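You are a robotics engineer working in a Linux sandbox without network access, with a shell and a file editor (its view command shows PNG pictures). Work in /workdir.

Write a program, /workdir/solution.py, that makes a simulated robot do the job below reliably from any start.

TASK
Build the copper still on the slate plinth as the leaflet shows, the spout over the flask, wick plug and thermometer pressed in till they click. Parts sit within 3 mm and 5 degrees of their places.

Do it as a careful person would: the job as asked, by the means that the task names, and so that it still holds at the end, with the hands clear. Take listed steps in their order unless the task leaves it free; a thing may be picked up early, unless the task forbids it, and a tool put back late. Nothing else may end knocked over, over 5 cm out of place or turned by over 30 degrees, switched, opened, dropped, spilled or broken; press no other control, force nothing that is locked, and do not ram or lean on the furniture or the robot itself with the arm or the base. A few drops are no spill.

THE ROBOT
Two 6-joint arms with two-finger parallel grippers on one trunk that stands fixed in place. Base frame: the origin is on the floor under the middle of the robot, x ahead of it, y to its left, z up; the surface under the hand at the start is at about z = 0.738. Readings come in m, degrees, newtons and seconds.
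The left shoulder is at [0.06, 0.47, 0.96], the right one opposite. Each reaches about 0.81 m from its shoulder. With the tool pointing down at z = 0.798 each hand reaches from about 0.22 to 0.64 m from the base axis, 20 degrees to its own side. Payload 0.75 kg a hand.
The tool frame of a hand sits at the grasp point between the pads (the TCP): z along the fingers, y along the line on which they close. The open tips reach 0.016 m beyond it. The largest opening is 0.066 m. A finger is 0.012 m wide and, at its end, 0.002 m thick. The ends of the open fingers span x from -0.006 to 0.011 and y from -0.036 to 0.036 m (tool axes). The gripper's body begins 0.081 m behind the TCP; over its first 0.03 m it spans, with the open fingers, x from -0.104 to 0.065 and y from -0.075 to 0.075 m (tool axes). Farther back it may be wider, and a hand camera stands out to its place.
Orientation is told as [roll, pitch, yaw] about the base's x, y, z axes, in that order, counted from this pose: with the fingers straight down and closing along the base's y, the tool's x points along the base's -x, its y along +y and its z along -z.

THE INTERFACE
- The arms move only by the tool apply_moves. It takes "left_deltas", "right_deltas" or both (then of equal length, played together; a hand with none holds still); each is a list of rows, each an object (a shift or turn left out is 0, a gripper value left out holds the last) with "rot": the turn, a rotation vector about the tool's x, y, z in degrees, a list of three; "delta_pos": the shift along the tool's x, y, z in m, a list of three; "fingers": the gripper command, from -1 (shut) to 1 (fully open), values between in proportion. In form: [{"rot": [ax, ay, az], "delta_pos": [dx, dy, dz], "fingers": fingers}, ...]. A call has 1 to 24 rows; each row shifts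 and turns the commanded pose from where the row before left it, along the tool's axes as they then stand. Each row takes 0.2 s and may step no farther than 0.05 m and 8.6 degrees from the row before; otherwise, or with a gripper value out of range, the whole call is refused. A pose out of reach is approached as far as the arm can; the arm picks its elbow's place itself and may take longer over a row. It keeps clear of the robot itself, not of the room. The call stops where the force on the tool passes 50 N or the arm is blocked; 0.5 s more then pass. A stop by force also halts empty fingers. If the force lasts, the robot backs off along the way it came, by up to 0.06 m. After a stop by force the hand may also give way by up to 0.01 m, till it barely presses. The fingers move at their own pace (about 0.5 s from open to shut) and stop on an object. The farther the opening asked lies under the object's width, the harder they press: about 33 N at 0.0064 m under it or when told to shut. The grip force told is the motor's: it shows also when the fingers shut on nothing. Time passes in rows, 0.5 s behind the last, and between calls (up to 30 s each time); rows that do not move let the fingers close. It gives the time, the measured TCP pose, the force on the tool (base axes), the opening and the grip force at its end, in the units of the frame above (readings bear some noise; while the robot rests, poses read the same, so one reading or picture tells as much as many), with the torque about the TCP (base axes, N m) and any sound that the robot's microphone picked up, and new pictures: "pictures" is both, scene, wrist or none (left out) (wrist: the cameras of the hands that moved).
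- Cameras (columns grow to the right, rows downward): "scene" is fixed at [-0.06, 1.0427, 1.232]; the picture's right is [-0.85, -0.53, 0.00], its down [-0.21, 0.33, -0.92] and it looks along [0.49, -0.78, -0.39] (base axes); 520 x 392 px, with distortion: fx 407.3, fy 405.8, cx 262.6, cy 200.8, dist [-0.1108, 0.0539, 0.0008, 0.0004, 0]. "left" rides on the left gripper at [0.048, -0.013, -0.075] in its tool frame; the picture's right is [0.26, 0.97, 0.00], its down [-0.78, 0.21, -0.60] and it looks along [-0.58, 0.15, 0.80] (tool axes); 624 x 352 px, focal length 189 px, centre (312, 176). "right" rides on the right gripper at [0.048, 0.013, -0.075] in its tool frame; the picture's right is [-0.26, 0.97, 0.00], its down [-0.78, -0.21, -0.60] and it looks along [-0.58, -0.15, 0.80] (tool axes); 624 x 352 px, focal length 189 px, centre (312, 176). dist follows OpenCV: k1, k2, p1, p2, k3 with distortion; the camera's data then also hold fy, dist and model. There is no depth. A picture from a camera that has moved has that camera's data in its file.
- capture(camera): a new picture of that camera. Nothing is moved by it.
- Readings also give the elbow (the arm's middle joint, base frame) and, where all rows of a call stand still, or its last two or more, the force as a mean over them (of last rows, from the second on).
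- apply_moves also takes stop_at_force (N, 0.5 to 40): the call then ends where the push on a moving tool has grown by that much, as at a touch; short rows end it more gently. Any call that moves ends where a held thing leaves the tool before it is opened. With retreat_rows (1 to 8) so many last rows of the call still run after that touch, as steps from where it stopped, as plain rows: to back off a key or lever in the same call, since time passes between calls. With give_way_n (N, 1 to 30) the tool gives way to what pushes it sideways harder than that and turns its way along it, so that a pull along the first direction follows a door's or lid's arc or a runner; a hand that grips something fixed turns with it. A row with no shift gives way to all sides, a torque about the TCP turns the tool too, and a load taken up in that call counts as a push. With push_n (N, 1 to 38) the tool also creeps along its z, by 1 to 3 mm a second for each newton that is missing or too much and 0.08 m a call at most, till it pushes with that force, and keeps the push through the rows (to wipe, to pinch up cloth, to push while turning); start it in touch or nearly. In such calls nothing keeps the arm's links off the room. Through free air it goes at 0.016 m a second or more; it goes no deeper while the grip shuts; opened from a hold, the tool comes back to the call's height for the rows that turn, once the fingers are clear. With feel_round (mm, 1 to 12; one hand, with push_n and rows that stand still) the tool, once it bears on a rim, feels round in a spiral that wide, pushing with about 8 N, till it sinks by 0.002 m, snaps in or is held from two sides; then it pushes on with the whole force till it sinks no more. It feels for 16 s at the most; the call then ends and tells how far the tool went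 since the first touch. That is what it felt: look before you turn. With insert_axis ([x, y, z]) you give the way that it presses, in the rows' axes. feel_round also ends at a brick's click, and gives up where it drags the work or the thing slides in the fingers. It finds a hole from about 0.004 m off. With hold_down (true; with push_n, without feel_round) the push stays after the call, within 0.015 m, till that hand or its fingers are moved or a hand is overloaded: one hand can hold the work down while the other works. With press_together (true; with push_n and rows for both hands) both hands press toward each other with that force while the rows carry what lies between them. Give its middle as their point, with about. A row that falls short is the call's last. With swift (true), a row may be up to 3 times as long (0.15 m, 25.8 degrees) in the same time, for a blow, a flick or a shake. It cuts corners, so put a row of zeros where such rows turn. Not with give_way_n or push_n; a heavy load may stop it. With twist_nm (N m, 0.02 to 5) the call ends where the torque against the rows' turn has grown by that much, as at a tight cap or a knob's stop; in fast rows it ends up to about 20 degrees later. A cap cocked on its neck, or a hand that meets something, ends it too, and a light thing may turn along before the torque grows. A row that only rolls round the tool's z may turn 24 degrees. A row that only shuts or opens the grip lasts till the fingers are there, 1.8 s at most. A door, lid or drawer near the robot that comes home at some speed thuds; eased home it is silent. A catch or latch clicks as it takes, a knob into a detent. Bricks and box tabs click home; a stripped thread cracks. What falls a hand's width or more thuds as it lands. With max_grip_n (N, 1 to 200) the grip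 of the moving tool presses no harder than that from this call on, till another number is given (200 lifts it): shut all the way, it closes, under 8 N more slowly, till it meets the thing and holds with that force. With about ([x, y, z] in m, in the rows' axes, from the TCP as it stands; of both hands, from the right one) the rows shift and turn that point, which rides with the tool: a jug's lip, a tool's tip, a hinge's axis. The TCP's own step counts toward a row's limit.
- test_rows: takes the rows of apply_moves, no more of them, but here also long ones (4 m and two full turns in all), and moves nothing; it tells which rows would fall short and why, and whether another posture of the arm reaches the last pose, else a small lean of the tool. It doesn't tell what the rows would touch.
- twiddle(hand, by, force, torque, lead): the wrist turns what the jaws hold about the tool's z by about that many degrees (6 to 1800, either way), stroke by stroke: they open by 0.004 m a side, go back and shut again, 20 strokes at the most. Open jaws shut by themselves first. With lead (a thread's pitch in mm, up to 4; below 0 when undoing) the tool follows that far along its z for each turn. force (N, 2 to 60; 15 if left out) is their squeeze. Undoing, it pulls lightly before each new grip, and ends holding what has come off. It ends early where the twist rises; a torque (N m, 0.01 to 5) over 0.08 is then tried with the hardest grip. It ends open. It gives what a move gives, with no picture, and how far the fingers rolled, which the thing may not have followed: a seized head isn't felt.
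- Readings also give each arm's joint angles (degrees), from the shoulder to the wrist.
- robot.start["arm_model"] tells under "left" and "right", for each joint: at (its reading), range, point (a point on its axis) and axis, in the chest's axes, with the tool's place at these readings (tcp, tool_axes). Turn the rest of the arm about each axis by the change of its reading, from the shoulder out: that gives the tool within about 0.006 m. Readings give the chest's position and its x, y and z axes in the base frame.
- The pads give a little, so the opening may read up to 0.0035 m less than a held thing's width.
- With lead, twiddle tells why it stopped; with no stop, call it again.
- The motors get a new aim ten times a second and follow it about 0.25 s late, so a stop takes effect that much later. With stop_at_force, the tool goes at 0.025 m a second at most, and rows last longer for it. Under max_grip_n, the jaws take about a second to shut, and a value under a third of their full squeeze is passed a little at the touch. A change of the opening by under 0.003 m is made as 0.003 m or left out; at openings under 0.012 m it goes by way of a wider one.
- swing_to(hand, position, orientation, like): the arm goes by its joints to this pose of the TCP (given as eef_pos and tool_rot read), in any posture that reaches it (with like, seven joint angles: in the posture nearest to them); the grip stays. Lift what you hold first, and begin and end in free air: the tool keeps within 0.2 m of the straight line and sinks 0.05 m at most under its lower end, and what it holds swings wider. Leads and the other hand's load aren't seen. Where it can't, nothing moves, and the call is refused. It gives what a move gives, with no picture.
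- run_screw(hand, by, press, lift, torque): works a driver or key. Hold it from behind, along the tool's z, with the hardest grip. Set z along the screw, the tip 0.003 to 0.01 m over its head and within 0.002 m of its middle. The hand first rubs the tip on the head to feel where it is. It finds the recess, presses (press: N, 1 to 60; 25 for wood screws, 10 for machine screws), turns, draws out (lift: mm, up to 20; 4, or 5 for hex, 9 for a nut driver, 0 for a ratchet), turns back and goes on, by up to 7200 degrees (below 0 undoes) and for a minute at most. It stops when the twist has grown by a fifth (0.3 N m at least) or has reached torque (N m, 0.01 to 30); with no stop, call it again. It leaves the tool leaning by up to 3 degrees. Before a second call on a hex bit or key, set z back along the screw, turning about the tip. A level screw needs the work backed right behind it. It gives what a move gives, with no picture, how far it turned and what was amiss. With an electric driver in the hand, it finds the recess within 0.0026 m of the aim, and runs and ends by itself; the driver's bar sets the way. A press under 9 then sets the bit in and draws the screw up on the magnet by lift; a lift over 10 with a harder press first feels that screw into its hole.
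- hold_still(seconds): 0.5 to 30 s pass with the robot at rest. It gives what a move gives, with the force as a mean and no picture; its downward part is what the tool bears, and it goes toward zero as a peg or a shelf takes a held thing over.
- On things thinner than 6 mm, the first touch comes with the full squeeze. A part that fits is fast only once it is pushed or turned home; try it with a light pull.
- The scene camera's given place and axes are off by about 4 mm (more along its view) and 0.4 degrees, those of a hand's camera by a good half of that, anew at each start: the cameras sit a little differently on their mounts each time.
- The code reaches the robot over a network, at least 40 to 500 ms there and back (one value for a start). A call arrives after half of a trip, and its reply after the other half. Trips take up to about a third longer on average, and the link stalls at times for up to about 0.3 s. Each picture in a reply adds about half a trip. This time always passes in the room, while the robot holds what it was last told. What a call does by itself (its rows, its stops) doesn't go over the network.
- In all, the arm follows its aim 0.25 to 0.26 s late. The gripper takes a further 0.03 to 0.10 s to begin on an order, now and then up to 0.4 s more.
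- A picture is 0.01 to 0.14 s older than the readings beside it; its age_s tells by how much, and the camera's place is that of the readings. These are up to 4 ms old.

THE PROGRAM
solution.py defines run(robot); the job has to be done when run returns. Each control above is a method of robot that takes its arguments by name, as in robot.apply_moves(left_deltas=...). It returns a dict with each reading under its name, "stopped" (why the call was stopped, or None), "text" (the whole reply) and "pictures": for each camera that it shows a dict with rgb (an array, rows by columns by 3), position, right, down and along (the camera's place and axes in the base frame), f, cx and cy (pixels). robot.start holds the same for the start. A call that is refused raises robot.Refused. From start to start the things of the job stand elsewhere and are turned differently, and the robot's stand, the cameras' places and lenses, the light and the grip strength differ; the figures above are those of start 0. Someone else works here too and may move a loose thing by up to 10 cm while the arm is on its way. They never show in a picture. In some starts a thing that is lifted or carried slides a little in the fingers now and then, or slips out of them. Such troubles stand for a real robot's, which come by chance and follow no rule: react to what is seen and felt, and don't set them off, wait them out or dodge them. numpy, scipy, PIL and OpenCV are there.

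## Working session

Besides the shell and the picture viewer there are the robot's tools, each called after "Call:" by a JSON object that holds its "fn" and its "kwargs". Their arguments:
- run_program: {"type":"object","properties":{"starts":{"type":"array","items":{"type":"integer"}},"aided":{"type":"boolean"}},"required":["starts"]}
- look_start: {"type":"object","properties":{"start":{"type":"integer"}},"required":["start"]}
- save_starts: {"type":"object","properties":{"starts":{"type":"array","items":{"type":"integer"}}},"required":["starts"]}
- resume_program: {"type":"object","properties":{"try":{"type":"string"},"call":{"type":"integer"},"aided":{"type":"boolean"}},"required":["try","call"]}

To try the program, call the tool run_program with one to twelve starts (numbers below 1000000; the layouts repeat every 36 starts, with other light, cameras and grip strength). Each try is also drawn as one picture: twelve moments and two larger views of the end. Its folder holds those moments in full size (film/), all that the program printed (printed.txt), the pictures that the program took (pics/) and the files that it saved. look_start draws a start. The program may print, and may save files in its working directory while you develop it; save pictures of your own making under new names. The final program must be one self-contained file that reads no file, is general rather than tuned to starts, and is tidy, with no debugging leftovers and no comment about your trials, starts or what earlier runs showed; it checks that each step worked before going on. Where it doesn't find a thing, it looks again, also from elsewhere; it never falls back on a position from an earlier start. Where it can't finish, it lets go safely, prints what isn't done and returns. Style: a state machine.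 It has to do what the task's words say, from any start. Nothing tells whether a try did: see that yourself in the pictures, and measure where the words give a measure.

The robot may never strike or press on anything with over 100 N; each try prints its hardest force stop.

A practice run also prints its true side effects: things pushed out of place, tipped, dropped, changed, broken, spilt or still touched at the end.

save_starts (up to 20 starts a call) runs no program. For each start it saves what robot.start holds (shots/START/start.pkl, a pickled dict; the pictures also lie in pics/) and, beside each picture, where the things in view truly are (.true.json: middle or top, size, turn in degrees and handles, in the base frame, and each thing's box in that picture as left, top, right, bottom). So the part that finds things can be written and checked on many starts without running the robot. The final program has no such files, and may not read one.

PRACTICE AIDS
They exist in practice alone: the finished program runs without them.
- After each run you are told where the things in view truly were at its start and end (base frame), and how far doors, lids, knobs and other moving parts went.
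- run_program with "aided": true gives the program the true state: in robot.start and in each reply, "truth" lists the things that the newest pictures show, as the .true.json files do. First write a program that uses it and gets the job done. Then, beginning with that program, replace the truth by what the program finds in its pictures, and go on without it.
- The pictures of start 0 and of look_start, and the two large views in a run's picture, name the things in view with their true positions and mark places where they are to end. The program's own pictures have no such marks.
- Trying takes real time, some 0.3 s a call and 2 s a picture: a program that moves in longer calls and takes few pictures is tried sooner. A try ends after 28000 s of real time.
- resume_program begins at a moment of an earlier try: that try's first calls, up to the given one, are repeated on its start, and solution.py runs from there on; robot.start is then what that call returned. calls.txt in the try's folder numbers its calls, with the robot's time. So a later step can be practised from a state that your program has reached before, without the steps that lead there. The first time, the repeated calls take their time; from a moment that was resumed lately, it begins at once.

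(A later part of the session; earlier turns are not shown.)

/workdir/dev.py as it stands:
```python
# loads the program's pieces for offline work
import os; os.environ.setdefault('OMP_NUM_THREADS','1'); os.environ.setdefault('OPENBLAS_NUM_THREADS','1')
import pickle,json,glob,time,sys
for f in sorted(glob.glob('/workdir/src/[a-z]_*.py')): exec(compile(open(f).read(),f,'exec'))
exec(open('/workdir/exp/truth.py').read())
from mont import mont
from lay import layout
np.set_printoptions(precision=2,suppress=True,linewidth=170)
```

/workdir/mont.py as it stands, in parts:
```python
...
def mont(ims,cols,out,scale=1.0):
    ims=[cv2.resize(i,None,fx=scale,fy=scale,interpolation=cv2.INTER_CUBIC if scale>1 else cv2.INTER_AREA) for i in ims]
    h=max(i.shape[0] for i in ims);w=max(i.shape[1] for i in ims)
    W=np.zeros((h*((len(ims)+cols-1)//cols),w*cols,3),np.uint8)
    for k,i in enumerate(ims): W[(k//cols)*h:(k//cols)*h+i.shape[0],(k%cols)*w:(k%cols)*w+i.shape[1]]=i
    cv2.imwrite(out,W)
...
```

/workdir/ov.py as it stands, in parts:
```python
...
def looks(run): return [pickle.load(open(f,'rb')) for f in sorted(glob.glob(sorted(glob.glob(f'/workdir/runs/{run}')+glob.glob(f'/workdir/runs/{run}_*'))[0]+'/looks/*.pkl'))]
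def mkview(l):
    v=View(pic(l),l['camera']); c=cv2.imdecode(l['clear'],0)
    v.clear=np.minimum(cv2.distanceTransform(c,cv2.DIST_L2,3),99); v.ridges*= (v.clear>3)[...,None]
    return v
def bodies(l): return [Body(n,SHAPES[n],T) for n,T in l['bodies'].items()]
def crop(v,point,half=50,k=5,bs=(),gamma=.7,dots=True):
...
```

Call:
{"fn": "run_program", "kwargs": {"starts": [0,5,9,12,16,25], "aided": true}}

```text
start 0: the program ran to its end; ended at 397 s after 283 calls; force stops 0; side effects: none; picture: runs/016_start0/film.png
truly, at the start (base frame, m): slate plinth middle [0.447, 0.114, 0.751], turned -83.0 degrees; brass burner middle [0.295, 0.131, 0.752], turned -52.0 degrees; black stove ring middle [0.443, 0.381, 0.767], turned 27.0 degrees; copper boiler middle [0.438, 0.53, 0.778], turned -123.0 degrees; brass sieve middle [0.538, 0.298, 0.755], turned -127.0 degrees; copper column middle [0.307, 0.298, 0.763], turned 91.0 degrees; onion dome middle [0.301, 0.399, 0.77], turned 26.0 degrees; wooden pillar middle [0.319, -0.113, 0.779], turned 178.0 degrees; copper cooler middle [0.266, 0.009, 0.779], turned 108.0 degrees; cooling coil middle [0.357, -0.198, 0.785], turned -99.0 degrees; receiving flask middle [0.436, -0.308, 0.769], turned 161.0 degrees; swan neck pipe middle [0.63, -0.15, 0.79], turned -77.0 degrees; wick plug middle [0.558, -0.162, 0.755], turned -29.0 degrees; round thermometer middle [0.613, -0.03, 0.751], turned -104.0 degrees; knurled spindle middle [0.342, 0.636, 0.788], turned -83.0 degrees; black hand wheel middle [0.256, 0.633, 0.754], turned -83.0 degrees
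truly, at the end (base frame, m): slate plinth middle [0.447, 0.114, 0.751], turned -83.0 degrees; brass burner middle [0.437, 0.199, 0.772], turned -30.0 degrees; black stove ring middle [0.443, 0.381, 0.767], turned 27.0 degrees; copper boiler middle [0.438, 0.53, 0.778], turned -123.0 degrees; brass sieve middle [0.538, 0.298, 0.755], turned -127.0 degrees; copper column middle [0.307, 0.298, 0.763], turned 91.0 degrees; onion dome middle [0.301, 0.399, 0.77], turned 26.0 degrees; wooden pillar middle [0.452, 0.08, 0.799], turned -160.0 degrees; copper cooler middle [0.266, 0.009, 0.779], turned 108.0 degrees; cooling coil middle [0.357, -0.198, 0.785], turned -99.0 degrees; receiving flask middle [0.459, 0.007, 0.789], turned 79.0 degrees; swan neck pipe middle [0.63, -0.15, 0.79], turned -77.0 degrees; wick plug middle [0.558, -0.162, 0.755], turned -29.0 degrees; round thermometer middle [0.613, -0.03, 0.751], turned -104.0 degrees; knurled spindle middle [0.342, 0.636, 0.788], turned -83.0 degrees; black hand wheel middle [0.256, 0.633, 0.754], turned -83.0 degrees
ick call 255 t=346 real=273
approach wick call 255 t=346 real=274 right final=False cost=9.8 q=[26. 59. 54. 17. 62. 38.]
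   travel r 1 -> [28. 56. 52. 15. 67. 41.] off [ 2.2  1.3 -1.6 -1.4  0.7  1.7]
   look 258 r 0.1s wick(0.2,49,2) | err vs plin [ 2.3  0.7 -3.3] tilt 81.9/[90]
TROUBLE the wick is not where it was
recover wick call 258 t=352 real=278
   opening 0.03 load None
   travel r 1 -> [ -2. -45. 125.   1.  70.  -2.] off [-2.3 -0.1  0.1  1.3 -0.2 -1.5]
   travel l 1 -> [-45.  -9.  99.   0.  70.   0.] off [ 0.2 -0.4  0.4  0.2  0.1  0.3]
   look 263 l 0.2s burn(0.51,122,0) wick(0.32,25,0) | err vs burn [ 2.   0.6 -3.4] tilt 81.5/[90]
   look 264 l 0.2s burn(0.52,120,1) wick(0.23,22,0) | err vs burn [ 2.   0.6 -3.4] tilt 81.5/[90]
   travel l 1 -> [  1. -45. 125.  -0.  70.  -0.] off [ 0.5 -0.  -0.4 -0.4  0.2 -0. ]
   travel r 1 -> [47. -9. 99. -2. 69.  1.] off [ 1.4 -0.9  0.6 -1.5 -0.2  1.2]
   look 267 r 0.2s burn(0.45,32,0) wick(0.45,35,1) | err vs burn [ 2.1  0.7 -3.5] tilt 81.3/[90]
   look 268 r 0.1s wick(0.46,38,1) burn(0.44,32,0) | err vs burn [ 2.2  0.8 -3.5] tilt 80.9/[90]
   travel r 1 -> [ -1. -45. 125.   1.  70.  -1.] off [-1.4 -0.3  0.   0.7  0.3 -0.8]
choose wick call 269 t=372 real=289
approach wick call 269 t=372 real=290 right final=False cost=9.9 q=[26. 60. 52. 17. 64. 37.]
   travel r 1 -> [28. 57. 51. 16. 68. 40.] off [ 2.   0.6 -0.4 -0.9  0.1  1.2]
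   look 272 r 0.1s wick(0.14,49,2) | err vs plin [ 2.4  0.9 -3.6] tilt 80.9/[90]
TROUBLE the wick is not where it was
recover wick call 272 t=378 real=294
   opening 0.03 load None
   travel r 1 -> [ -3. -46. 125.   2.  70.  -2.] off [-2.9 -0.8  0.4  2.  -0.5 -2.4]
   travel l 1 -> [-45.  -8.  98.   0.  70.  -0.] off [-0.4  0.3 -0.2  0.4 -0.  -0.2]
   look 277 l 0.2s burn(0.54,124,1) | err vs burn [ 2.2  0.8 -3.5] tilt 80.9/[90]
   look 278 l 0.2s burn(0.56,123,0) | err vs burn [ 2.2  0.8 -3.6] tilt 80.9/[90]
   travel l 1 -> [  0. -45. 126.  -0.  70.   0.] off [ 0.1 -0.1  0.5 -0.4 -0.2  0. ]
   travel r 1 -> [ 47.  -9. 100.  -2.  69.   2.] off [ 2.2 -0.8  0.8 -2.  -0.2  2.1]
   look 281 r 0.2s wick(0.32,33,1) burn(0.5,21,0) | err vs burn [ 2.3  0.9 -3.5] tilt 81.0/[90]
   look 282 r 0.1s wick(0.36,34,1) | err vs burn [ 2.4  1.  -3.4] tilt 81.2/[90]
   travel r 1 -> [ -2. -46. 125.   2.  70.  -1.] off [-1.8 -0.5 -0.   1.7  0.1 -1.4]
choose wick call 283 t=397 real=307
finish wick call 283 t=397 real=307
Not done: wick, stove, boiler, sieve, column, dome, cooler, coil, pipe, thermometer

start 5: the program ran to its end; ended at 434 s after 296 calls; force stops 0; side effects: none; picture: runs/016_start5/film.png
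truly, at the start (base frame, m): slate plinth middle [0.516, -0.037, 0.762], turned -97.0 degrees; brass burner middle [0.357, 0.086, 0.762], turned -143.0 degrees; black stove ring middle [0.365, 0.232, 0.777], turned -30.0 degrees; copper boiler middle [0.518, 0.4, 0.788], turned -162.0 degrees; brass sieve middle [0.311, -0.05, 0.766], turned -84.0 degrees; copper column middle [0.287, 0.323, 0.773], turned -7.0 degrees; onion dome middle [0.347, 0.438, 0.78], turned 0.0 degrees; wooden pillar middle [0.261, -0.244, 0.789], turned 154.0 degrees; copper cooler middle [0.223, -0.357, 0.79], turned -93.0 degrees; cooling coil middle [0.394, -0.031, 0.795], turned -95.0 degrees; receiving flask middle [0.318, -0.326, 0.78], turned -164.0 degrees; swan neck pipe middle [0.457, -0.341, 0.801], turned -96.0 degrees; wick plug middle [0.585, -0.325, 0.758], turned 116.0 degrees; round thermometer middle [0.357, -0.454, 0.764], turned 171.0 degrees; pipe holder middle [0.432, -0.339, 0.781], turned -96.0 degrees
truly, at the end (base frame, m): slate plinth middle [0.516, -0.037, 0.762], turned -97.0 degrees; brass burner middle [0.526, 0.046, 0.783], turned -135.0 degrees; black stove ring middle [0.365, 0.232, 0.777], turned -30.0 degrees; copper boiler middle [0.518, 0.4, 0.788], turned -162.0 degrees; brass sieve middle [0.311, -0.05, 0.766], turned -84.0 degrees; copper column middle [0.287, 0.323, 0.773], turned -7.0 degrees; onion dome middle [0.347, 0.438, 0.78], turned 0.0 degrees; wooden pillar middle [0.511, -0.072, 0.81], turned 147.0 degrees; copper cooler middle [0.223, -0.357, 0.79], turned -93.0 degrees; cooling coil middle [0.394, -0.031, 0.795], turned -95.0 degrees; receiving flask middle [0.503, -0.145, 0.8], turned -155.0 degrees; swan neck pipe middle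 [0.457, -0.341, 0.801], turned -96.0 degrees; wick plug middle [0.326, 0.197, 0.758], turned 43.0 degrees; round thermometer middle [0.357, -0.454, 0.764], turned 171.0 degrees; knurled spindle middle [0.377, 0.532, 0.799], turned -91.0 degrees; black hand wheel middle [0.292, 0.54, 0.764], turned -91.0 degrees
6 -0.1 -0.2  0.8  0.1 -0.5]
choose wick call 266 t=379 real=276
approach wick call 266 t=379 real=276 left final=True cost=5.0 q=[ -66.   38.  106.   47.   64. -142.]
   travel l 2 -> [ -66.   33.  106.   46.   67. -138.] off [ 0.6  0.2 -0.2  0.1 -0.1  0.2]
   look 270 l 0.2s wick(0.19,124,20) | err vs plin [-0.6  0.1  2.8] tilt 89.3/[90]
TROUBLE the wick is not where it was
recover wick call 270 t=385 real=280
   opening 0.0299 load None
   travel l 1 -> [ -0. -46. 125.   0.  70.  -0.] off [-0.4 -0.8  0.2  0.5 -0.1 -0.2]
   travel l 1 -> [-44.  -9.  98.  -0.  71.   0.] off [ 0.2 -0.4  0.4 -0.2  0.4  0.1]
   look 275 l 0.1s burn(0.45,78,0) | err vs burn [-1.  -1.1  3.4] tilt 89.3/[90]
   look 276 l 0.1s burn(0.45,83,0) | err vs burn [-1.  -1.1  3.4] tilt 89.3/[90]
   travel l 1 -> [ -1. -45. 125.   1.  70.  -1.] off [-1.  -0.2  0.2  0.6 -0.4 -1. ]
   travel r 1 -> [46. -9. 98. -1. 71.  1.] off [ 0.8 -0.1 -0.2 -0.7  0.3  1. ]
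   look 279 r 0.2s wick(0.45,30,0) | err vs burn [-1.1 -0.9  3.5] tilt 89.2/[90]
   look 280 r 0.1s wick(0.43,30,0) | err vs burn [-1.2 -0.8  3.6] tilt 89.1/[90]
   travel r 1 -> [ -1. -45. 125.   1.  70.  -1.] off [-1.3  0.3 -0.3  1.   0.1 -1.1]
choose wick call 281 t=406 real=292
approach wick call 281 t=406 real=292 left final=True cost=4.9 q=[ -66.   38.  106.   47.   64. -142.]
   travel l 2 -> [ -66.   32.  107.   45.   67. -138.] off [ 0.3  0.   0.  -0.1  0.1  0. ]
   look 285 l 0.2s wick(0.22,121,20) | err vs plin [-0.8  0.3  3. ] tilt 89.1/[90]
TROUBLE the wick is not where it was
recover wick call 285 t=412 real=296
   opening 0.0299 load None
   travel l 1 -> [ -0. -46. 125.   1.  70.  -1.] off [-0.3 -0.7 -0.1  0.9  0.1 -1.1]
   travel l 1 -> [-45.  -8.  98.  -0.  71.   1.] off [-0.2 -0.1  0.6 -0.5  0.2  0.6]
   look 290 l 0.1s burn(0.43,77,0) | err vs burn [-1.2 -0.8  3.6] tilt 89.1/[90]
   look 291 l 0.1s burn(0.36,76,0) | err vs burn [-1.2 -0.8  3.6] tilt 89.1/[90]
   travel l 1 -> [  0. -46. 124.  -0.  70.  -0.] off [ 0.1 -0.6 -0.6 -0.1  0.5 -0.5]
   travel r 1 -> [46. -9. 98. -1. 70.  1.] off [ 0.9  0.1 -0.4 -0.8  0.2  0.8]
   look 294 r 0.2s wick(0.49,29,0) | err vs burn [-1.3 -0.7  3.6] tilt 89.0/[90]
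   look 295 r 0.1s wick(0.44,29,0) | err vs burn [-1.5 -0.7  3.7] tilt 88.9/[90]
   travel r 1 -> [ -0. -45. 126.   1.  70.   0.] off [-0.1 -0.2  0.7  0.6 -0.2  0.1]
choose wick call 296 t=434 real=310
finish wick call 296 t=434 real=310
Not done: wick, stove, boiler, sieve, column, dome, cooler, coil, pipe, thermometer

start 9: the program ran to its end; ended at 567 s after 567 calls; force stops 0; side effects: still burner is still touched; still wick is still touched; picture: runs/016_start9/film.png
truly, at the start (base frame, m): slate plinth middle [0.593, -0.145, 0.754], turned -47.0 degrees; brass burner middle [0.405, 0.312, 0.755], turned -95.0 degrees; black stove ring middle [0.552, 0.12, 0.77], turned -118.0 degrees; copper boiler middle [0.557, 0.266, 0.781], turned 14.0 degrees; brass sieve middle [0.387, -0.078, 0.758], turned 178.0 degrees; copper column middle [0.413, 0.137, 0.766], turned -119.0 degrees; onion dome middle [0.338, 0.038, 0.773], turned 25.0 degrees; wooden pillar middle [0.358, -0.375, 0.782], turned 145.0 degrees; copper cooler middle [0.336, -0.465, 0.782], turned -4.0 degrees; cooling coil middle [0.311, -0.214, 0.788], turned -50.0 degrees; receiving flask middle [0.377, -0.301, 0.772], turned -94.0 degrees; swan neck pipe middle [0.538, -0.406, 0.793], turned -96.0 degrees; wick plug middle [0.601, -0.362, 0.75], turned 154.0 degrees; round thermometer middle [0.582, -0.426, 0.754], turned -163.0 degrees; pipe holder middle [0.513, -0.404, 0.774], turned -96.0 degrees; knurled spindle middle [0.502, 0.418, 0.791], turned -96.0 degrees
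truly, at the end (base frame, m): slate plinth middle [0.593, -0.143, 0.754], turned -46.0 degrees; brass burner middle [0.535, -0.08, 0.793], turned 127.0 degrees; black stove ring middle [0.552, 0.12, 0.77], turned -118.0 degrees; copper boiler middle [0.557, 0.266, 0.781], turned 14.0 degrees; brass sieve middle [0.387, -0.078, 0.758], turned 178.0 degrees; copper column middle [0.413, 0.137, 0.766], turned -119.0 degrees; onion dome middle [0.338, 0.038, 0.773], turned 25.0 degrees; wooden pillar middle [0.617, -0.168, 0.802], turned -147.0 degrees; copper cooler middle [0.336, -0.465, 0.782], turned -4.0 degrees; cooling coil middle [0.311, -0.214, 0.788], turned -50.0 degrees; receiving flask middle [0.668, -0.22, 0.792], turned 175.0 degrees; swan neck pipe middle [0.538, -0.406, 0.793], turned -96.0 degrees; wick plug middle [0.534, -0.079, 0.815], turned 157.0 degrees; round thermometer middle [0.582, -0.426, 0.754], turned -163.0 degrees; pipe holder middle [0.513, -0.404, 0.774], turned -96.0 degrees; leaflet middle [0.785, 0.248, 0.873], turned -95.0 degrees
0.9 15.4] tilt 0.5/[3]
insert wick call 510 t=516 real=509
   look 513 r 0.2s burn(0.07,197,1) wick(0.5,78,0) | err vs burn [-1.1  3.6 12.3] tilt 0.5/[3]
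   look 514 l 0.1s burn(0.08,121,0) pipe(0.24,53,1) wick(0.05,20,0) | err vs burn [-1.2  3.6 12.3] tilt 0.5/[3]
   settle 2x [-0.   0.1 -0.5] [-0.1  0.4  0. ]
   sink 522 True -1.0,2.1,12.5(F-0.6) -1.4,0.4,9.4(o-0.09 F0.2) -1.2,0.5,8.9(o0.09 F1.2) -0.9,1.0,8.6(o0.18 F3.3) -0.4,0.4,7.9(o0.34 F4.0) -0.1,0.2,7.2(o0.40 F4.5) 0.0,0.2,7.2(o0.63 F6.6)
press wick call 522 t=527 real=520
   push 523 at [ 0.6 -0.3  6.9] F 9.6 10.8
   push 524 at [ 1.3 -2.2  2.9] F 9.9 10.4
   push 525 at [ 0.1 -1.4  1.7] F 13.2 13.4
   push 526 at [ 0.1 -1.   1.4] F 16.5 17.8
   push 527 at [ 0.1 -0.9  1.4] F 18.6 20.2
   push 528 at [ 0.1 -0.8  1.3] F 22.3 23.0
   push 529 at [ 0.2 -0.7  1.4] F 23.9 25.4
   push 530 at [ 0.2 -0.5  1.3] F 26.1 28.9
   push 531 at [ 0.3 -0.3  1.3] F 29.5 32.7
   push 532 at [ 0.4 -0.   1.1] F 31.6 33.8
   push 533 at [0.4 0.1 1.1] F 35.3 37.3
   push 534 at [0.4 0.2 1.1] F 37.4 39.1
   push 535 at [0.4 0.3 1. ] F 40.0 41.1
   push 536 at [0.3 0.5 1. ] F 42.5 43.5
retry wick call 536 t=538 real=535
   look 538 r 0.2s burn(0.13,210,2) wick(0.46,81,0) | err vs burn [ 2.6  0.  17. ] tilt 0.2/[3]
   look 539 l 0.1s burn(0.14,122,3) wick(0.17,16,0) | err vs burn [ 2.6  1.1 17. ] tilt 0.2/[3]
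insert wick call 539 t=541 real=541
   look 542 r 0.2s burn(0.11,177,10) wick(0.49,81,0) | err vs burn [-0.7  2.8  8.2] tilt 0.8/[3]
   look 543 l 0.1s burn(0.15,109,6) pipe(0.28,53,2) wickNone | err vs burn [-0.7  2.8  8.2] tilt 0.8/[3]
   settle 6x [-0.2  0.4  0.6] [-0.5  0.4  0.4]
   sink 553 True -0.8,1.8,11.4(F-1.1) -1.1,0.8,8.4(o-0.09 F1.7) -1.1,0.8,8.3(o0.14 F3.4) -0.9,1.0,8.2(o0.37 F2.3) -0.1,0.1,7.2(o0.46 F5.0)
press wick call 553 t=554 real=556
   push 554 at [-0.6 -2.4  2.8] F 4.0 4.2
   push 555 at [-0.5 -1.3  2.3] F 7.9 8.3
   push 556 at [ 0.  -0.3  2. ] F 12.1 13.6
   push 557 at [0.2 0.1 1.8] F 16.4 18.6
   push 558 at [0.1 0.2 1.8] F 17.7 19.1
   push 559 at [0.2 0.3 1.7] F 20.5 22.5
   push 560 at [0.2 0.3 1.5] F 25.2 25.6
   push 561 at [0.2 0.5 1.6] F 27.5 28.1
   push 562 at [0.1 0.5 1.5] F 31.1 31.4
   push 563 at [0.1 0.6 1.5] F 33.5 33.7
   push 564 at [-0.   0.5  1.2] F 35.8 35.5
   push 565 at [0.1 0.6 1.1] F 41.0 40.7
   push 566 at [-0.   0.6  1.1] F 43.5 42.5
retry wick call 566 t=565 real=572
TROUBLE the wick does not go in
recover wick call 567 t=567 real=576
   opening 0.0174 load wick

start 12: the program ran to its end; ended at 361 s after 317 calls; force stops 1, the hardest at 55 N; side effects: still burner is still touched; still wick is still touched; picture: runs/016_start12/film.png
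truly, at the start (base frame, m): slate plinth middle [0.426, -0.014, 0.757], turned -94.0 degrees; brass burner middle [0.293, 0.211, 0.757], turned 116.0 degrees; black stove ring middle [0.447, 0.237, 0.772], turned -105.0 degrees; copper boiler middle [0.506, 0.358, 0.783], turned -59.0 degrees; brass sieve middle [0.611, -0.042, 0.761], turned 169.0 degrees; copper column middle [0.566, 0.178, 0.768], turned -150.0 degrees; onion dome middle [0.284, 0.053, 0.775], turned 48.0 degrees; wooden pillar middle [0.272, -0.179, 0.784], turned 162.0 degrees; copper cooler middle [0.39, -0.425, 0.785], turned -13.0 degrees; cooling coil middle [0.589, -0.134, 0.79], turned -170.0 degrees; receiving flask middle [0.285, -0.062, 0.774], turned -77.0 degrees; swan neck pipe middle [0.583, -0.332, 0.796], turned -85.0 degrees; wick plug middle [0.311, -0.31, 0.753], turned 95.0 degrees; round thermometer middle [0.391, -0.333, 0.757], turned 132.0 degrees; pipe holder middle [0.558, -0.334, 0.776], turned -85.0 degrees; knurled spindle middle [0.39, 0.519, 0.794], turned -87.0 degrees
truly, at the end (base frame, m): slate plinth middle [0.426, -0.016, 0.757], turned -94.0 degrees; brass burner middle [0.433, 0.069, 0.777], turned 120.0 degrees; black stove ring middle [0.447, 0.237, 0.772], turned -105.0 degrees; copper boiler middle [0.506, 0.358, 0.783], turned -59.0 degrees; brass sieve middle [0.611, -0.042, 0.761], turned 169.0 degrees; copper column middle [0.566, 0.178, 0.768], turned -150.0 degrees; onion dome middle [0.284, 0.053, 0.775], turned 48.0 degrees; wooden pillar middle [0.423, -0.05, 0.804], turned 157.0 degrees; copper cooler middle [0.39, -0.425, 0.785], turned -13.0 degrees; cooling coil middle [0.589, -0.134, 0.79], turned -170.0 degrees; receiving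 flask middle [0.417, -0.123, 0.794], turned -96.0 degrees; swan neck pipe middle [0.583, -0.332, 0.796], turned -85.0 degrees; wick plug middle [0.433, 0.069, 0.798], turned -149.0 degrees; leaflet middle [0.706, 0.396, 0.876], turned -87.0 degrees; knurled spindle middle [0.39, 0.519, 0.794], turned -87.0 degrees; pipe holder middle [0.558, -0.334, 0.776], turned -85.0 degrees
.1) 0.0,-1.3,5.1(o-0.13 F-0.0) -0.4,-1.5,2.5(o-0.10 F-0.2) -0.0,-0.4,2.2(o0.09 F2.1) 0.3,0.0,2.0(o0.36 F3.3) 0.2,-0.7,1.4(o0.41 F4.4) 0.2,-0.4,1.1(o0.62 F5.7)
press wick call 273 t=318 real=278
   push 274 at [0.2 0.1 1. ] F 9.2 9.6
   push 275 at [0.1 0.1 0.9] F 11.1 11.3
   push 276 at [0.1 0.2 0.8] F 15.6 15.0
   push 277 at [0.1 0.2 0.8] F 18.2 17.7
   push 278 at [0.1 0.2 0.7] F 22.8 21.7
   push 279 at [ 0.  -0.   0.8] F 20.9 19.7
   push 280 at [-0.   0.1  0.6] F 28.0 25.8
   push 281 at [-0.   0.1  0.5] F 31.4 30.0
   push 282 at [-0.   0.1  0.5] F 32.7 30.9
   push 283 at [-0.1  0.1  0.3] F 40.2 37.3
   push 284 at [-0.2  0.1  0.2] F 40.6 37.8
   push 285 at [-0.3  0.1  0.1] F 45.1 42.1
retry wick call 285 t=329 real=295
   look 287 r 0.2s burn(0.13,266,2) wick(0.36,81,3) | err vs burn [ 0.4  0.5 18.3] tilt 0.2/[0]
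   look 288 l 0.1s burn(0.22,161,8) | err vs burn [ 0.4  0.5 18.3] tilt 0.2/[0]
insert wick call 288 t=332 real=301
   look 291 r 0.2s burn(0.22,217,13) wick(0.36,75,3) | err vs burn [ 0.8 -0.9  7.6] tilt 0.5/[1]
   look 292 l 0.1s burn(0.13,134,0) | err vs burn [ 0.8 -0.9  7.6] tilt 0.5/[1]
   settle 2x [ 0.3  0.2 -0.3] [ 0.5 -0.4  0. ]
   sink 300 True 0.9,0.3,12.3(F-1.6) 0.9,0.0,10.9(o0.10 F0.4) 0.4,-0.4,6.9(o0.09 F0.6) -0.3,-0.7,4.6(o0.15 F-0.3) -1.0,-1.1,2.5(o0.24 F2.6) -0.7,-0.9,2.4(o0.42 F3.4) -0.9,-0.6,2.1(o0.58 F4.1)
press wick call 300 t=344 real=314
   push 301 at [-1.  -0.3  1.6] F 6.7 7.8
   push 302 at [-0.9  0.2  1.2] F 11.4 11.3
   push 303 at [-0.9  0.2  1.1] F 15.1 14.8
   push 304 at [-1.1  0.2  1.1] F 16.2 15.8
   push 305 at [-1.2  0.2  1. ] F 20.7 19.0
   push 306 at [-1.5 -0.2  1. ] F 20.8 19.7
   push 307 at [-1.6 -0.2  1. ] F 23.9 22.5
   push 308 at [-2.1 -0.9  0.9] F 23.6 22.0
   push 309 at [-2.1 -0.9  0.9] F 26.7 25.2
   push 310 at [-2.  -0.7  0.9] F 29.5 28.2
   push 311 at [-2.1 -0.8  0.8] F 30.7 29.9
   push 312 at [-2.2 -0.9  0.8] F 33.5 32.9
   push 313 at [-2.2 -0.8  0.7] F 36.3 34.9
   push 314 at [-2.1 -0.7  0.7] F 38.0 37.7
   push 315 at [-2.1 -0.6  0.6] F 39.6 39.1
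  STOPPED 316 stopped in row 1 (right hand): the force on the tool passed its limit at 55 N (the readings are from after the stop); the commanded pose is now the measured one []
TROUBLE the right arm fell short (stopped in row 1 (right hand): the force on the tool passed its limit at 55 N (the readings are from after the stop); the commanded pose is now the measured one)
recover wick call 317 t=361 real=335
   opening 0.0172 load wick

start 16: the program ran to its end; ended at 535 s after 554 calls; force stops 0; side effects: still burner is still touched; still wick is still touched; picture: runs/016_start16/film.png
truly, at the start (base frame, m): slate plinth middle [0.478, -0.062, 0.756], turned 172.0 degrees; brass burner middle [0.366, 0.101, 0.756], turned 3.0 degrees; black stove ring middle [0.536, 0.133, 0.771], turned 40.0 degrees; copper boiler middle [0.372, 0.188, 0.782], turned 8.0 degrees; brass sieve middle [0.264, -0.112, 0.76], turned -5.0 degrees; copper column middle [0.516, 0.275, 0.767], turned -155.0 degrees; onion dome middle [0.298, 0.346, 0.774], turned 85.0 degrees; wooden pillar middle [0.446, -0.258, 0.783], turned 40.0 degrees; copper cooler middle [0.25, -0.462, 0.784], turned -93.0 degrees; cooling coil middle [0.235, -0.354, 0.789], turned -131.0 degrees; receiving flask middle [0.238, -0.255, 0.773], turned 11.0 degrees; swan neck pipe middle [0.476, -0.434, 0.795], turned -97.0 degrees; wick plug middle [0.386, -0.399, 0.752], turned 167.0 degrees; round thermometer middle [0.564, -0.342, 0.756], turned 6.0 degrees; knurled spindle middle [0.402, 0.451, 0.793], turned -93.0 degrees; pipe holder middle [0.451, -0.432, 0.775], turned -97.0 degrees
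truly, at the end (base frame, m): slate plinth middle [0.478, -0.062, 0.756], turned 172.0 degrees; brass burner middle [0.562, -0.074, 0.794], turned -20.0 degrees; black stove ring middle [0.536, 0.133, 0.771], turned 40.0 degrees; copper boiler middle [0.372, 0.188, 0.782], turned 8.0 degrees; brass sieve middle [0.264, -0.112, 0.76], turned -5.0 degrees; copper column middle [0.516, 0.275, 0.767], turned -155.0 degrees; onion dome middle [0.298, 0.346, 0.774], turned 85.0 degrees; wooden pillar middle [0.444, -0.058, 0.803], turned 54.0 degrees; copper cooler middle [0.25, -0.462, 0.784], turned -93.0 degrees; cooling coil middle [0.235, -0.354, 0.789], turned -131.0 degrees; receiving flask middle [0.372, -0.048, 0.793], turned 11.0 degrees; swan neck pipe middle [0.476, -0.434, 0.795], turned -97.0 degrees; wick plug middle [0.563, -0.074, 0.815], turned -84.0 degrees; round thermometer middle [0.564, -0.342, 0.756], turned 6.0 degrees; pipe holder middle [0.451, -0.432, 0.775], turned -97.0 degrees; leaflet middle [0.704, 0.296, 0.875], turned -93.0 degrees
2.9] tilt 0.5/[2]
insert wick call 497 t=487 real=534
   look 500 r 0.2s burn(0.3,82,7) wick(0.64,82,0) | err vs burn [ 4.2 -2.3  6.3] tilt 0.7/[2]
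   look 501 l 0.1s burn(0.18,137,12) | err vs burn [ 4.2 -2.3  6.3] tilt 0.7/[2]
   settle 3x [-0.5 -0.4 -1.1] [-0.3  0.1 -0.7]
   sink 510 True 2.7,0.8,13.1(F-0.7) 2.5,1.1,13.5(o0.29 F0.9) 2.0,0.9,10.9(o0.29 F1.2) 0.3,-0.2,6.5(o0.31 F0.3) 0.1,-0.0,5.2(o0.42 F0.6) -1.0,-0.3,1.3(o0.31 F2.3) -0.8,0.2,1.2(o0.48 F3.1)
press wick call 510 t=498 real=549
   push 511 at [-0.8  0.3  1.5] F 7.1 7.4
   push 512 at [-0.9  0.4  1.5] F 10.1 11.0
   push 513 at [-0.7  0.4  1.5] F 13.7 14.1
   push 514 at [-0.8  0.4  1.4] F 16.2 15.8
   push 515 at [-0.7  0.4  1.4] F 19.1 19.1
   push 516 at [-0.7  0.4  1.4] F 23.0 22.7
   push 517 at [-0.7  0.4  1.4] F 25.5 24.6
   push 518 at [-0.8  0.4  1.4] F 27.2 26.5
   push 519 at [-0.7  0.4  1.4] F 32.5 32.1
   push 520 at [-0.8  0.4  1.4] F 34.1 33.7
   push 521 at [-0.8  0.3  1.3] F 37.7 37.0
   push 522 at [-0.8  0.4  1.4] F 39.9 39.5
   push 523 at [-0.8  0.3  1.4] F 44.9 43.0
retry wick call 523 t=508 real=566
   look 525 r 0.2s burn(0.15,88,1) wick(0.62,82,0) | err vs burn [-2.5 -0.2 12.5] tilt 0.5/[2]
   look 526 l 0.1s burn(0.14,145,0) | err vs burn [-2.5 -0.2 13.5] tilt 0.5/[2]
insert wick call 526 t=510 real=573
   look 529 r 0.2s burn(0.42,75,4) wick(0.63,82,0) | err vs burn [ 1.6 -1.1  9.1] tilt 0.8/[2]
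   look 530 l 0.1s burn(0.14,144,2) | err vs burn [ 1.6 -1.1  9.1] tilt 0.8/[2]
   settle 3x [-0.  -0.  -0.7] [-0.5  0.3 -0.2]
   sink 537 True 2.6,0.5,12.7(F-1.1) 1.6,-0.3,8.3(o-0.16 F0.6) 1.4,-0.3,7.7(o0.15 F1.0) 1.1,0.1,6.6(o0.21 F3.4) 1.0,0.0,6.4(o0.47 F4.8)
press wick call 537 t=520 real=588
   push 538 at [-0.5 -0.3  1.2] F 5.3 5.3
   push 539 at [-0.5 -0.3  1.2] F 10.3 10.8
   push 540 at [0.2 0.  0.9] F 13.2 14.8
   push 541 at [0.5 0.2 0.9] F 17.6 18.0
   push 542 at [0.5 0.2 0.9] F 17.7 18.6
   push 543 at [0.6 0.2 0.9] F 22.1 23.3
   push 544 at [0.5 0.2 0.9] F 24.5 25.6
   push 545 at [0.5 0.2 0.9] F 24.9 25.7
   push 546 at [0.5 0.2 1. ] F 26.8 28.8
   push 547 at [0.6 0.2 1. ] F 31.3 33.5
   push 548 at [0.5 0.2 1. ] F 34.2 36.1
   push 549 at [0.5 0.2 1. ] F 34.9 36.5
   push 550 at [0.5 0.2 1. ] F 37.0 39.3
   push 551 at [0.6 0.1 1. ] F 40.6 42.5
   push 552 at [0.5 0.1 1. ] F 41.3 42.7
   push 553 at [0.6 0.1 1.1] F 44.8 46.5
retry wick call 553 t=532 real=610
TROUBLE the wick does not go in
recover wick call 554 t=535 real=615
   opening 0.0178 load wick

start 25: the program ran to its end; ended at 480 s after 310 calls; force stops 0; side effects: none; picture: runs/016_start25/film.png
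truly, at the start (base frame, m): slate plinth middle [0.49, -0.178, 0.756], turned -97.0 degrees; brass burner middle [0.611, 0.206, 0.757], turned -40.0 degrees; black stove ring middle [0.503, 0.235, 0.772], turned 63.0 degrees; copper boiler middle [0.533, 0.085, 0.783], turned 86.0 degrees; brass sieve middle [0.338, -0.09, 0.76], turned 180.0 degrees; copper column middle [0.63, -0.152, 0.768], turned -143.0 degrees; onion dome middle [0.364, 0.18, 0.775], turned -117.0 degrees; wooden pillar middle [0.372, -0.53, 0.784], turned 81.0 degrees; copper cooler middle [0.285, -0.521, 0.784], turned 71.0 degrees; cooling coil middle [0.347, -0.414, 0.79], turned -158.0 degrees; receiving flask middle [0.75, -0.427, 0.774], turned 13.0 degrees; swan neck pipe middle [0.554, -0.476, 0.796], turned -97.0 degrees; wick plug middle [0.497, -0.471, 0.76], turned 138.0 degrees; round thermometer middle [0.38, -0.287, 0.756], turned 5.0 degrees; pipe holder middle [0.529, -0.474, 0.776], turned -97.0 degrees; knurled spindle middle [0.501, 0.373, 0.793], turned -95.0 degrees
truly, at the end (base frame, m): slate plinth middle [0.49, -0.178, 0.756], turned -97.0 degrees; brass burner middle [0.5, -0.093, 0.777], turned -88.0 degrees; black stove ring middle [0.503, 0.235, 0.772], turned 63.0 degrees; copper boiler middle [0.533, 0.085, 0.783], turned 86.0 degrees; brass sieve middle [0.338, -0.09, 0.76], turned 180.0 degrees; copper column middle [0.63, -0.152, 0.768], turned -143.0 degrees; onion dome middle [0.364, 0.18, 0.775], turned -117.0 degrees; wooden pillar middle [0.486, -0.213, 0.804], turned 119.0 degrees; copper cooler middle [0.285, -0.521, 0.784], turned 71.0 degrees; cooling coil middle [0.347, -0.414, 0.79], turned -158.0 degrees; receiving flask middle [0.477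, -0.285, 0.794], turned -17.0 degrees; swan neck pipe middle [0.554, -0.476, 0.796], turned -97.0 degrees; wick plug middle [0.497, -0.471, 0.76], turned 138.0 degrees; round thermometer middle [0.38, -0.287, 0.756], turned 5.0 degrees; black thumb nut middle [0.424, 0.465, 0.76], turned -95.0 degrees; black thumb nut middle [0.429, 0.53, 0.76], turned -95.0 degrees
0.4]
choose wick call 282 t=428 real=318
approach wick call 282 t=428 real=319 right final=False cost=8.3 q=[  1.  34. 100.  -2.  45.  50.]
   travel r 1 -> [ 1. 29. 99. -2. 51. 49.] off [-0.2 -0.2 -0.2  0.4  0.3  0. ]
   look 285 r 0.2s wick(0.19,102,1) | err vs plin [-0.1  0.8 -0.8] tilt 89.8/[90]
TROUBLE the wick is not where it was
recover wick call 285 t=433 real=322
   opening 0.0294 load None
   travel r 1 -> [ -1. -46. 125.   0.  70.  -0.] off [-0.6 -1.3  0.1  0.2 -0.2 -0.2]
   travel l 1 -> [-47.  -9.  99.   2.  70.  -2.] off [-1.9 -0.3  0.3  2.   0.2 -2.2]
   look 290 l 0.1s burn(0.45,60,0) | err vs burn [-0.5  0.9 -0.3] tilt 89.8/[90]
   look 291 l 0.1s burn(0.45,61,0) | err vs burn [-0.5  0.8 -0.3] tilt 89.8/[90]
   travel l 1 -> [  1. -45. 125.  -1.  70.   1.] off [ 1.3  0.  -0.1 -1.2  0.1  1.4]
   travel r 1 -> [46. -8. 98. -1. 70.  1.] off [ 0.5 -0.2  0.4 -0.8  0.2  0.9]
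   look 294 r 0.1s burn(0.33,73,1) wick(0.37,17,1) | err vs burn [-0.5  0.9 -0.3] tilt 89.9/[90]
   look 295 r 0.1s burn(0.34,75,1) wick(0.37,17,1) | err vs burn [-0.6  1.  -0.3] tilt 89.9/[90]
   travel r 1 -> [ -1. -45. 125.   1.  70.  -1.] off [-1.  -0.2 -0.4  0.8  0.1 -0.6]
choose wick call 296 t=454 real=334
approach wick call 296 t=454 real=335 right final=False cost=8.3 q=[ 1. 34. 99. -2. 45. 49.]
   travel r 1 -> [ 1. 29. 99. -2. 51. 49.] off [ 0.4 -0.  -0.2  0.1  0.2 -0.2]
   look 299 r 0.2s wick(0.16,99,3) | err vs plin [-0.2  0.9 -0.8] tilt 89.9/[90]
TROUBLE the wick is not where it was
recover wick call 299 t=459 real=339
   opening 0.0294 load None
   travel r 1 -> [ -1. -46. 125.   0.  70.  -1.] off [-0.7 -1.   0.   0.3  0.  -0.6]
   travel l 1 -> [-46.  -8.  98.   1.  70.  -2.] off [-1.5  0.2 -0.2  1.4  0.  -1.8]
   look 304 l 0.1s burn(0.51,59,0) | err vs burn [-0.6  1.  -0.3] tilt 89.9/[90]
   look 305 l 0.1s burn(0.47,57,0) | err vs burn [-0.6  1.  -0.3] tilt 89.9/[90]
   travel l 1 -> [  1. -45. 125.  -1.  70.   1.] off [ 1.3  0.1 -0.  -0.9 -0.2  1.4]
   travel r 1 -> [46. -8. 98. -1. 70.  1.] off [ 1.  -0.1  0.6 -1.  -0.   1.2]
   look 308 r 0.1s burn(0.34,80,1) wick(0.21,18,1) | err vs burn [-0.6  1.  -0.3] tilt 89.9/[90]
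   look 309 r 0.1s burn(0.37,82,1) wick(0.24,24,1) | err vs burn [-0.6  1.  -0.2] tilt 89.9/[90]
   travel r 1 -> [ -1. -45. 125.   1.  70.  -1.] off [-1.2 -0.2  0.   0.8 -0.3 -0.8]
choose wick call 310 t=480 real=349
finish wick call 310 t=480 real=349
Not done: wick, stove, boiler, sieve, column, dome, cooler, coil, pipe, thermometer
```

```bash
cd /workdir && for s in 9 12 16; do grep -n -E "SOUND" runs/016_start$s/printed.txt; grep -n -E "^(insert|retry|release) " runs/016_start$s/printed.txt | awk '{printf "%s:%s ", substr($1,index($1,":")+1,3),substr($2,1,4)}'; echo; done; grep -A22 -m1 "^insert wick" runs/016_start12/printed.txt | cut -c1-260; grep -h "true seat" runs/016*/printed.txt | sed 's/  */ /g'; python - <<'EOF'
from ov import *
ims=[]
for r,n in (('016_start0',258),('016_start5',270),('016_start25',285)):
    l=[l for l in looks(r) if l['n']==n][0]; v=mkview(l); bs=bodies(l); p=[b for b in bs if b.name=='wick'][0].middle
    ims+=[crop(v,p,40,4,bs,dots=False),crop(v,p,40,4,bs)]
    print([t for t in l['raw'] if 'wick' in t['name']])
mont(ims,4,'v/o.png')
EOF
```

```text
rel:burn ins:burn rel:burn ins:flas rel:flas ins:pill rel:pill rel:wick ins:wick ret:wick ins:wick ret:wick ins:wick ret:wick ins:wick ret:wick ins:wick ret:wick ins:wick ret:wick ins:wick ret:wick ins:wick ret:wick ins:wick ret:wick ins:wick ret:wick 
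ins:burn rel:burn ins:flas rel:flas ins:pill rel:pill rel:wick ins:wick ret:wick ins:wick ret:wick ins:wick 
ins:burn rel:burn ins:flas rel:flas ins:pill rel:pill rel:wick ins:wick ret:wick ins:wick ret:wick ins:wick ret:wick ins:wick ret:wick ins:wick ret:wick ins:wick ret:wick ins:wick ret:wick ins:wick ret:wick ins:wick ret:wick ins:wick ret:wick 
insert wick call 226 t=270 real=220
   look 229 r 0.2s burn(0.59,209,2) wick(0.44,77,1) | err vs burn [ 0.6  0.9 -0.8] tilt 0.5/[0]
   look 230 l 0.1s burn(0.47,135,4) wickNone | err vs burn [ 0.7  0.9 -0.8] tilt 0.5/[0]
   settle 7x [-0.2  0.5  0.8] [ 0.2 -0.1  0.3]
   sink 242 True 0.7,0.4,11.2(F-0.7) -0.2,-0.9,7.4(o-0.00 F1.3) -0.1,-0.6,7.0(o0.18 F2.6) -0.1,-0.4,5.8(o0.29 F1.7) -0.1,-0.4,5.3(o0.42 F3.9) 0.2,-0.5,4.4(o0.56 F5.0)
press wick call 242 t=287 real=237
   push 243 at [-0.1 -0.4  2.9] F 7.8 7.9
   push 244 at [-0.1 -0.3  1.9] F 12.2 11.6
   push 245 at [-0.1 -0.2  1.8] F 14.1 14.6
   push 246 at [-0.  -0.2  1.7] F 17.5 17.4
   push 247 at [-0.  -0.2  1.7] F 20.2 19.5
   push 248 at [-0.  -0.1  1.5] F 23.1 22.2
   push 249 at [-0.1 -0.1  1.5] F 27.0 26.0
   push 250 at [-0.3  0.   1.5] F 29.9 28.5
   push 251 at [-0.3  0.2  1.2] F 34.2 32.1
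   push 252 at [-0.3  0.1  1.1] F 34.0 31.4
   push 253 at [-0.3  0.1  1. ] F 35.7 33.3
   push 254 at [-0.4  0.2  1. ] F 37.7 34.8
   push 255 at [-0.4  0.1  1. ] F 40.8 37.1
   push 256 at [-0.4  0.1  0.9] F 44.0 40.8
retry wick call 256 t=300 real=256
   look 258 r 0.2s burn(0.12,240,4) wick(0.41,82,1) | err vs burn [-0.3  0.8 13.3] tilt 0.3/[0]
   look 259 l 0.1s burn(0.14,152,5) wickNone | err vs burn [-0.3  0.8 12.3] tilt 0.3/[0]
 true seat [-85.6 0.4 20.5] model [-85. 0. 20.] vs plinth [-0.6 0.4 0.5] est [-0.3 0. 0.2]
 true seat [107.7 -1.1 20.5] model [107.8 0. 20. ] vs plinth [-0.1 -1.1 0.5] est [-0.1 0.3 0.2]
 true seat [34.4 0.8 20.5] model [35. 0. 20.] vs plinth [-0.6 0.8 0.5] est [0. 0.6 0.2]
 true seat [-85.3 -0.4 19.5] model [-85. 0. 20.] vs plinth [-0.3 -0.4 -0.5] est [0.3 0.9 0.4]
 true seat [107.3 1.4 19.5] model [107.8 0. 20. ] vs plinth [-0.5 1.4 -0.5] est [-0. -0.1 0.2]
 true seat [35.1 0.1 19.5] model [35. 0. 20.] vs plinth [ 0.1 0.1 -0.5] est [-0.1 0.1 0.1]
 true seat [ 247.3 -129.9 -10. ] model [ 0. 0. 20.] vs plinth [ 247. -130.4 -30.5] est [ 233.6 -117.2 -30.9]
 true seat [-85.7 0.6 19.5] model [-85. 0. 20.] vs plinth [-0.7 0.6 -0.5] est [-1. -0.2 0.4]
 true seat [106.9 -1. 19.5] model [107.8 0. 20. ] vs plinth [-0.9 -1. -0.5] est [-0.1 0. 0.2]
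 true seat [34.2 0.8 19.5] model [35. 0. 20.] vs plinth [-0.8 0.8 -0.5] est [-0.3 0.5 0.1]
 true seat [278.8 -17.2 -15.3] model [ 0. 0. 20.] vs plinth [278.1 -18.2 -35.8] est [265. 19.3 -23.6]
 true seat [-159.4 -154.6 0.5] model [-85. 0. 20.] vs plinth [ -74.4 -154.6 -19.5] est [ -75.4 -154.1 -20.2]
 true seat [-85.6 -0.4 20.5] model [-85. 0. 20.] vs plinth [-0.6 -0.4 0.5] est [-0.2 -0. 0. ]
 true seat [107.8 0.1 20.5] model [107.8 0. 20. ] vs plinth [-0. 0.1 0.5] est [0. 0.4 0.3]
 true seat [35.2 0.3 20.5] model [35. 0. 20.] vs plinth [0.2 0.3 0.5] est [0.1 0.2 0. ]
 true seat [-83.6 -0.2 20.5] model [-85. 0. 20.] vs plinth [ 1.4 -0.2 0.5] est [ 0.5 -0.3 -0.1]
 true seat [108.8 0.3 20.5] model [107.8 0. 20. ] vs plinth [1. 0.3 0.5] est [ 0.3 -0.4 0.2]
 true seat [35.3 -0.7 20.5] model [35. 0. 20.] vs plinth [ 0.3 -0.7 0.5] est [-0. 0.1 0.2]
 true seat [ 2.4 -273.8 -11. ] model [ 0. 0. 20.] vs plinth [ 3.8 -273.9 -30.5] est [ 19.1 -286.1 -28.7]
 true seat [-217.2 -20.3 0.5] model [-85. 0. 20.] vs plinth [-132.2 -20.3 -19.5] est [-131.3 -18.6 -19.1]
 true seat [-84.9 -0.1 20.5] model [-85. 0. 20.] vs plinth [ 0.1 -0.1 0.5] est [-0.2 0.8 -0. ]
 true seat [107.5 0.9 20.5] model [107.8 0. 20. ] vs plinth [-0.3 0.9 0.5] est [ 0.6 0.7 -0.1]
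 true seat [35.4 -0.8 20.5] model [35. 0. 20.] vs plinth [ 0.4 -0.8 0.5] est [ 0.6 1.1 -0. ]
 true seat [-129.5 -165.8 -11. ] model [ 0. 0. 20.] vs plinth [-128.7 -165.1 -30.5] est [-128. -183. -29.6]
[{'name': 'wick plug', 'centre': [0.558, -0.162, 0.755], 'size': [0.019, 0.019, 0.026], 'yaw': -29.0, 'tilt': 90, 'foot_top_z': [0.746, 0.765]}]
[{'name': 'wick plug', 'centre': [0.326, 0.197, 0.758], 'size': [0.019, 0.019, 0.026], 'yaw': 43.0, 'tilt': 90, 'foot_top_z': [0.748, 0.769]}]
[{'name': 'wick plug', 'centre': [0.497, -0.471, 0.76], 'size': [0.019, 0.019, 0.026], 'yaw': 138.0, 'tilt': 90, 'foot_top_z': [0.751, 0.77]}]
```

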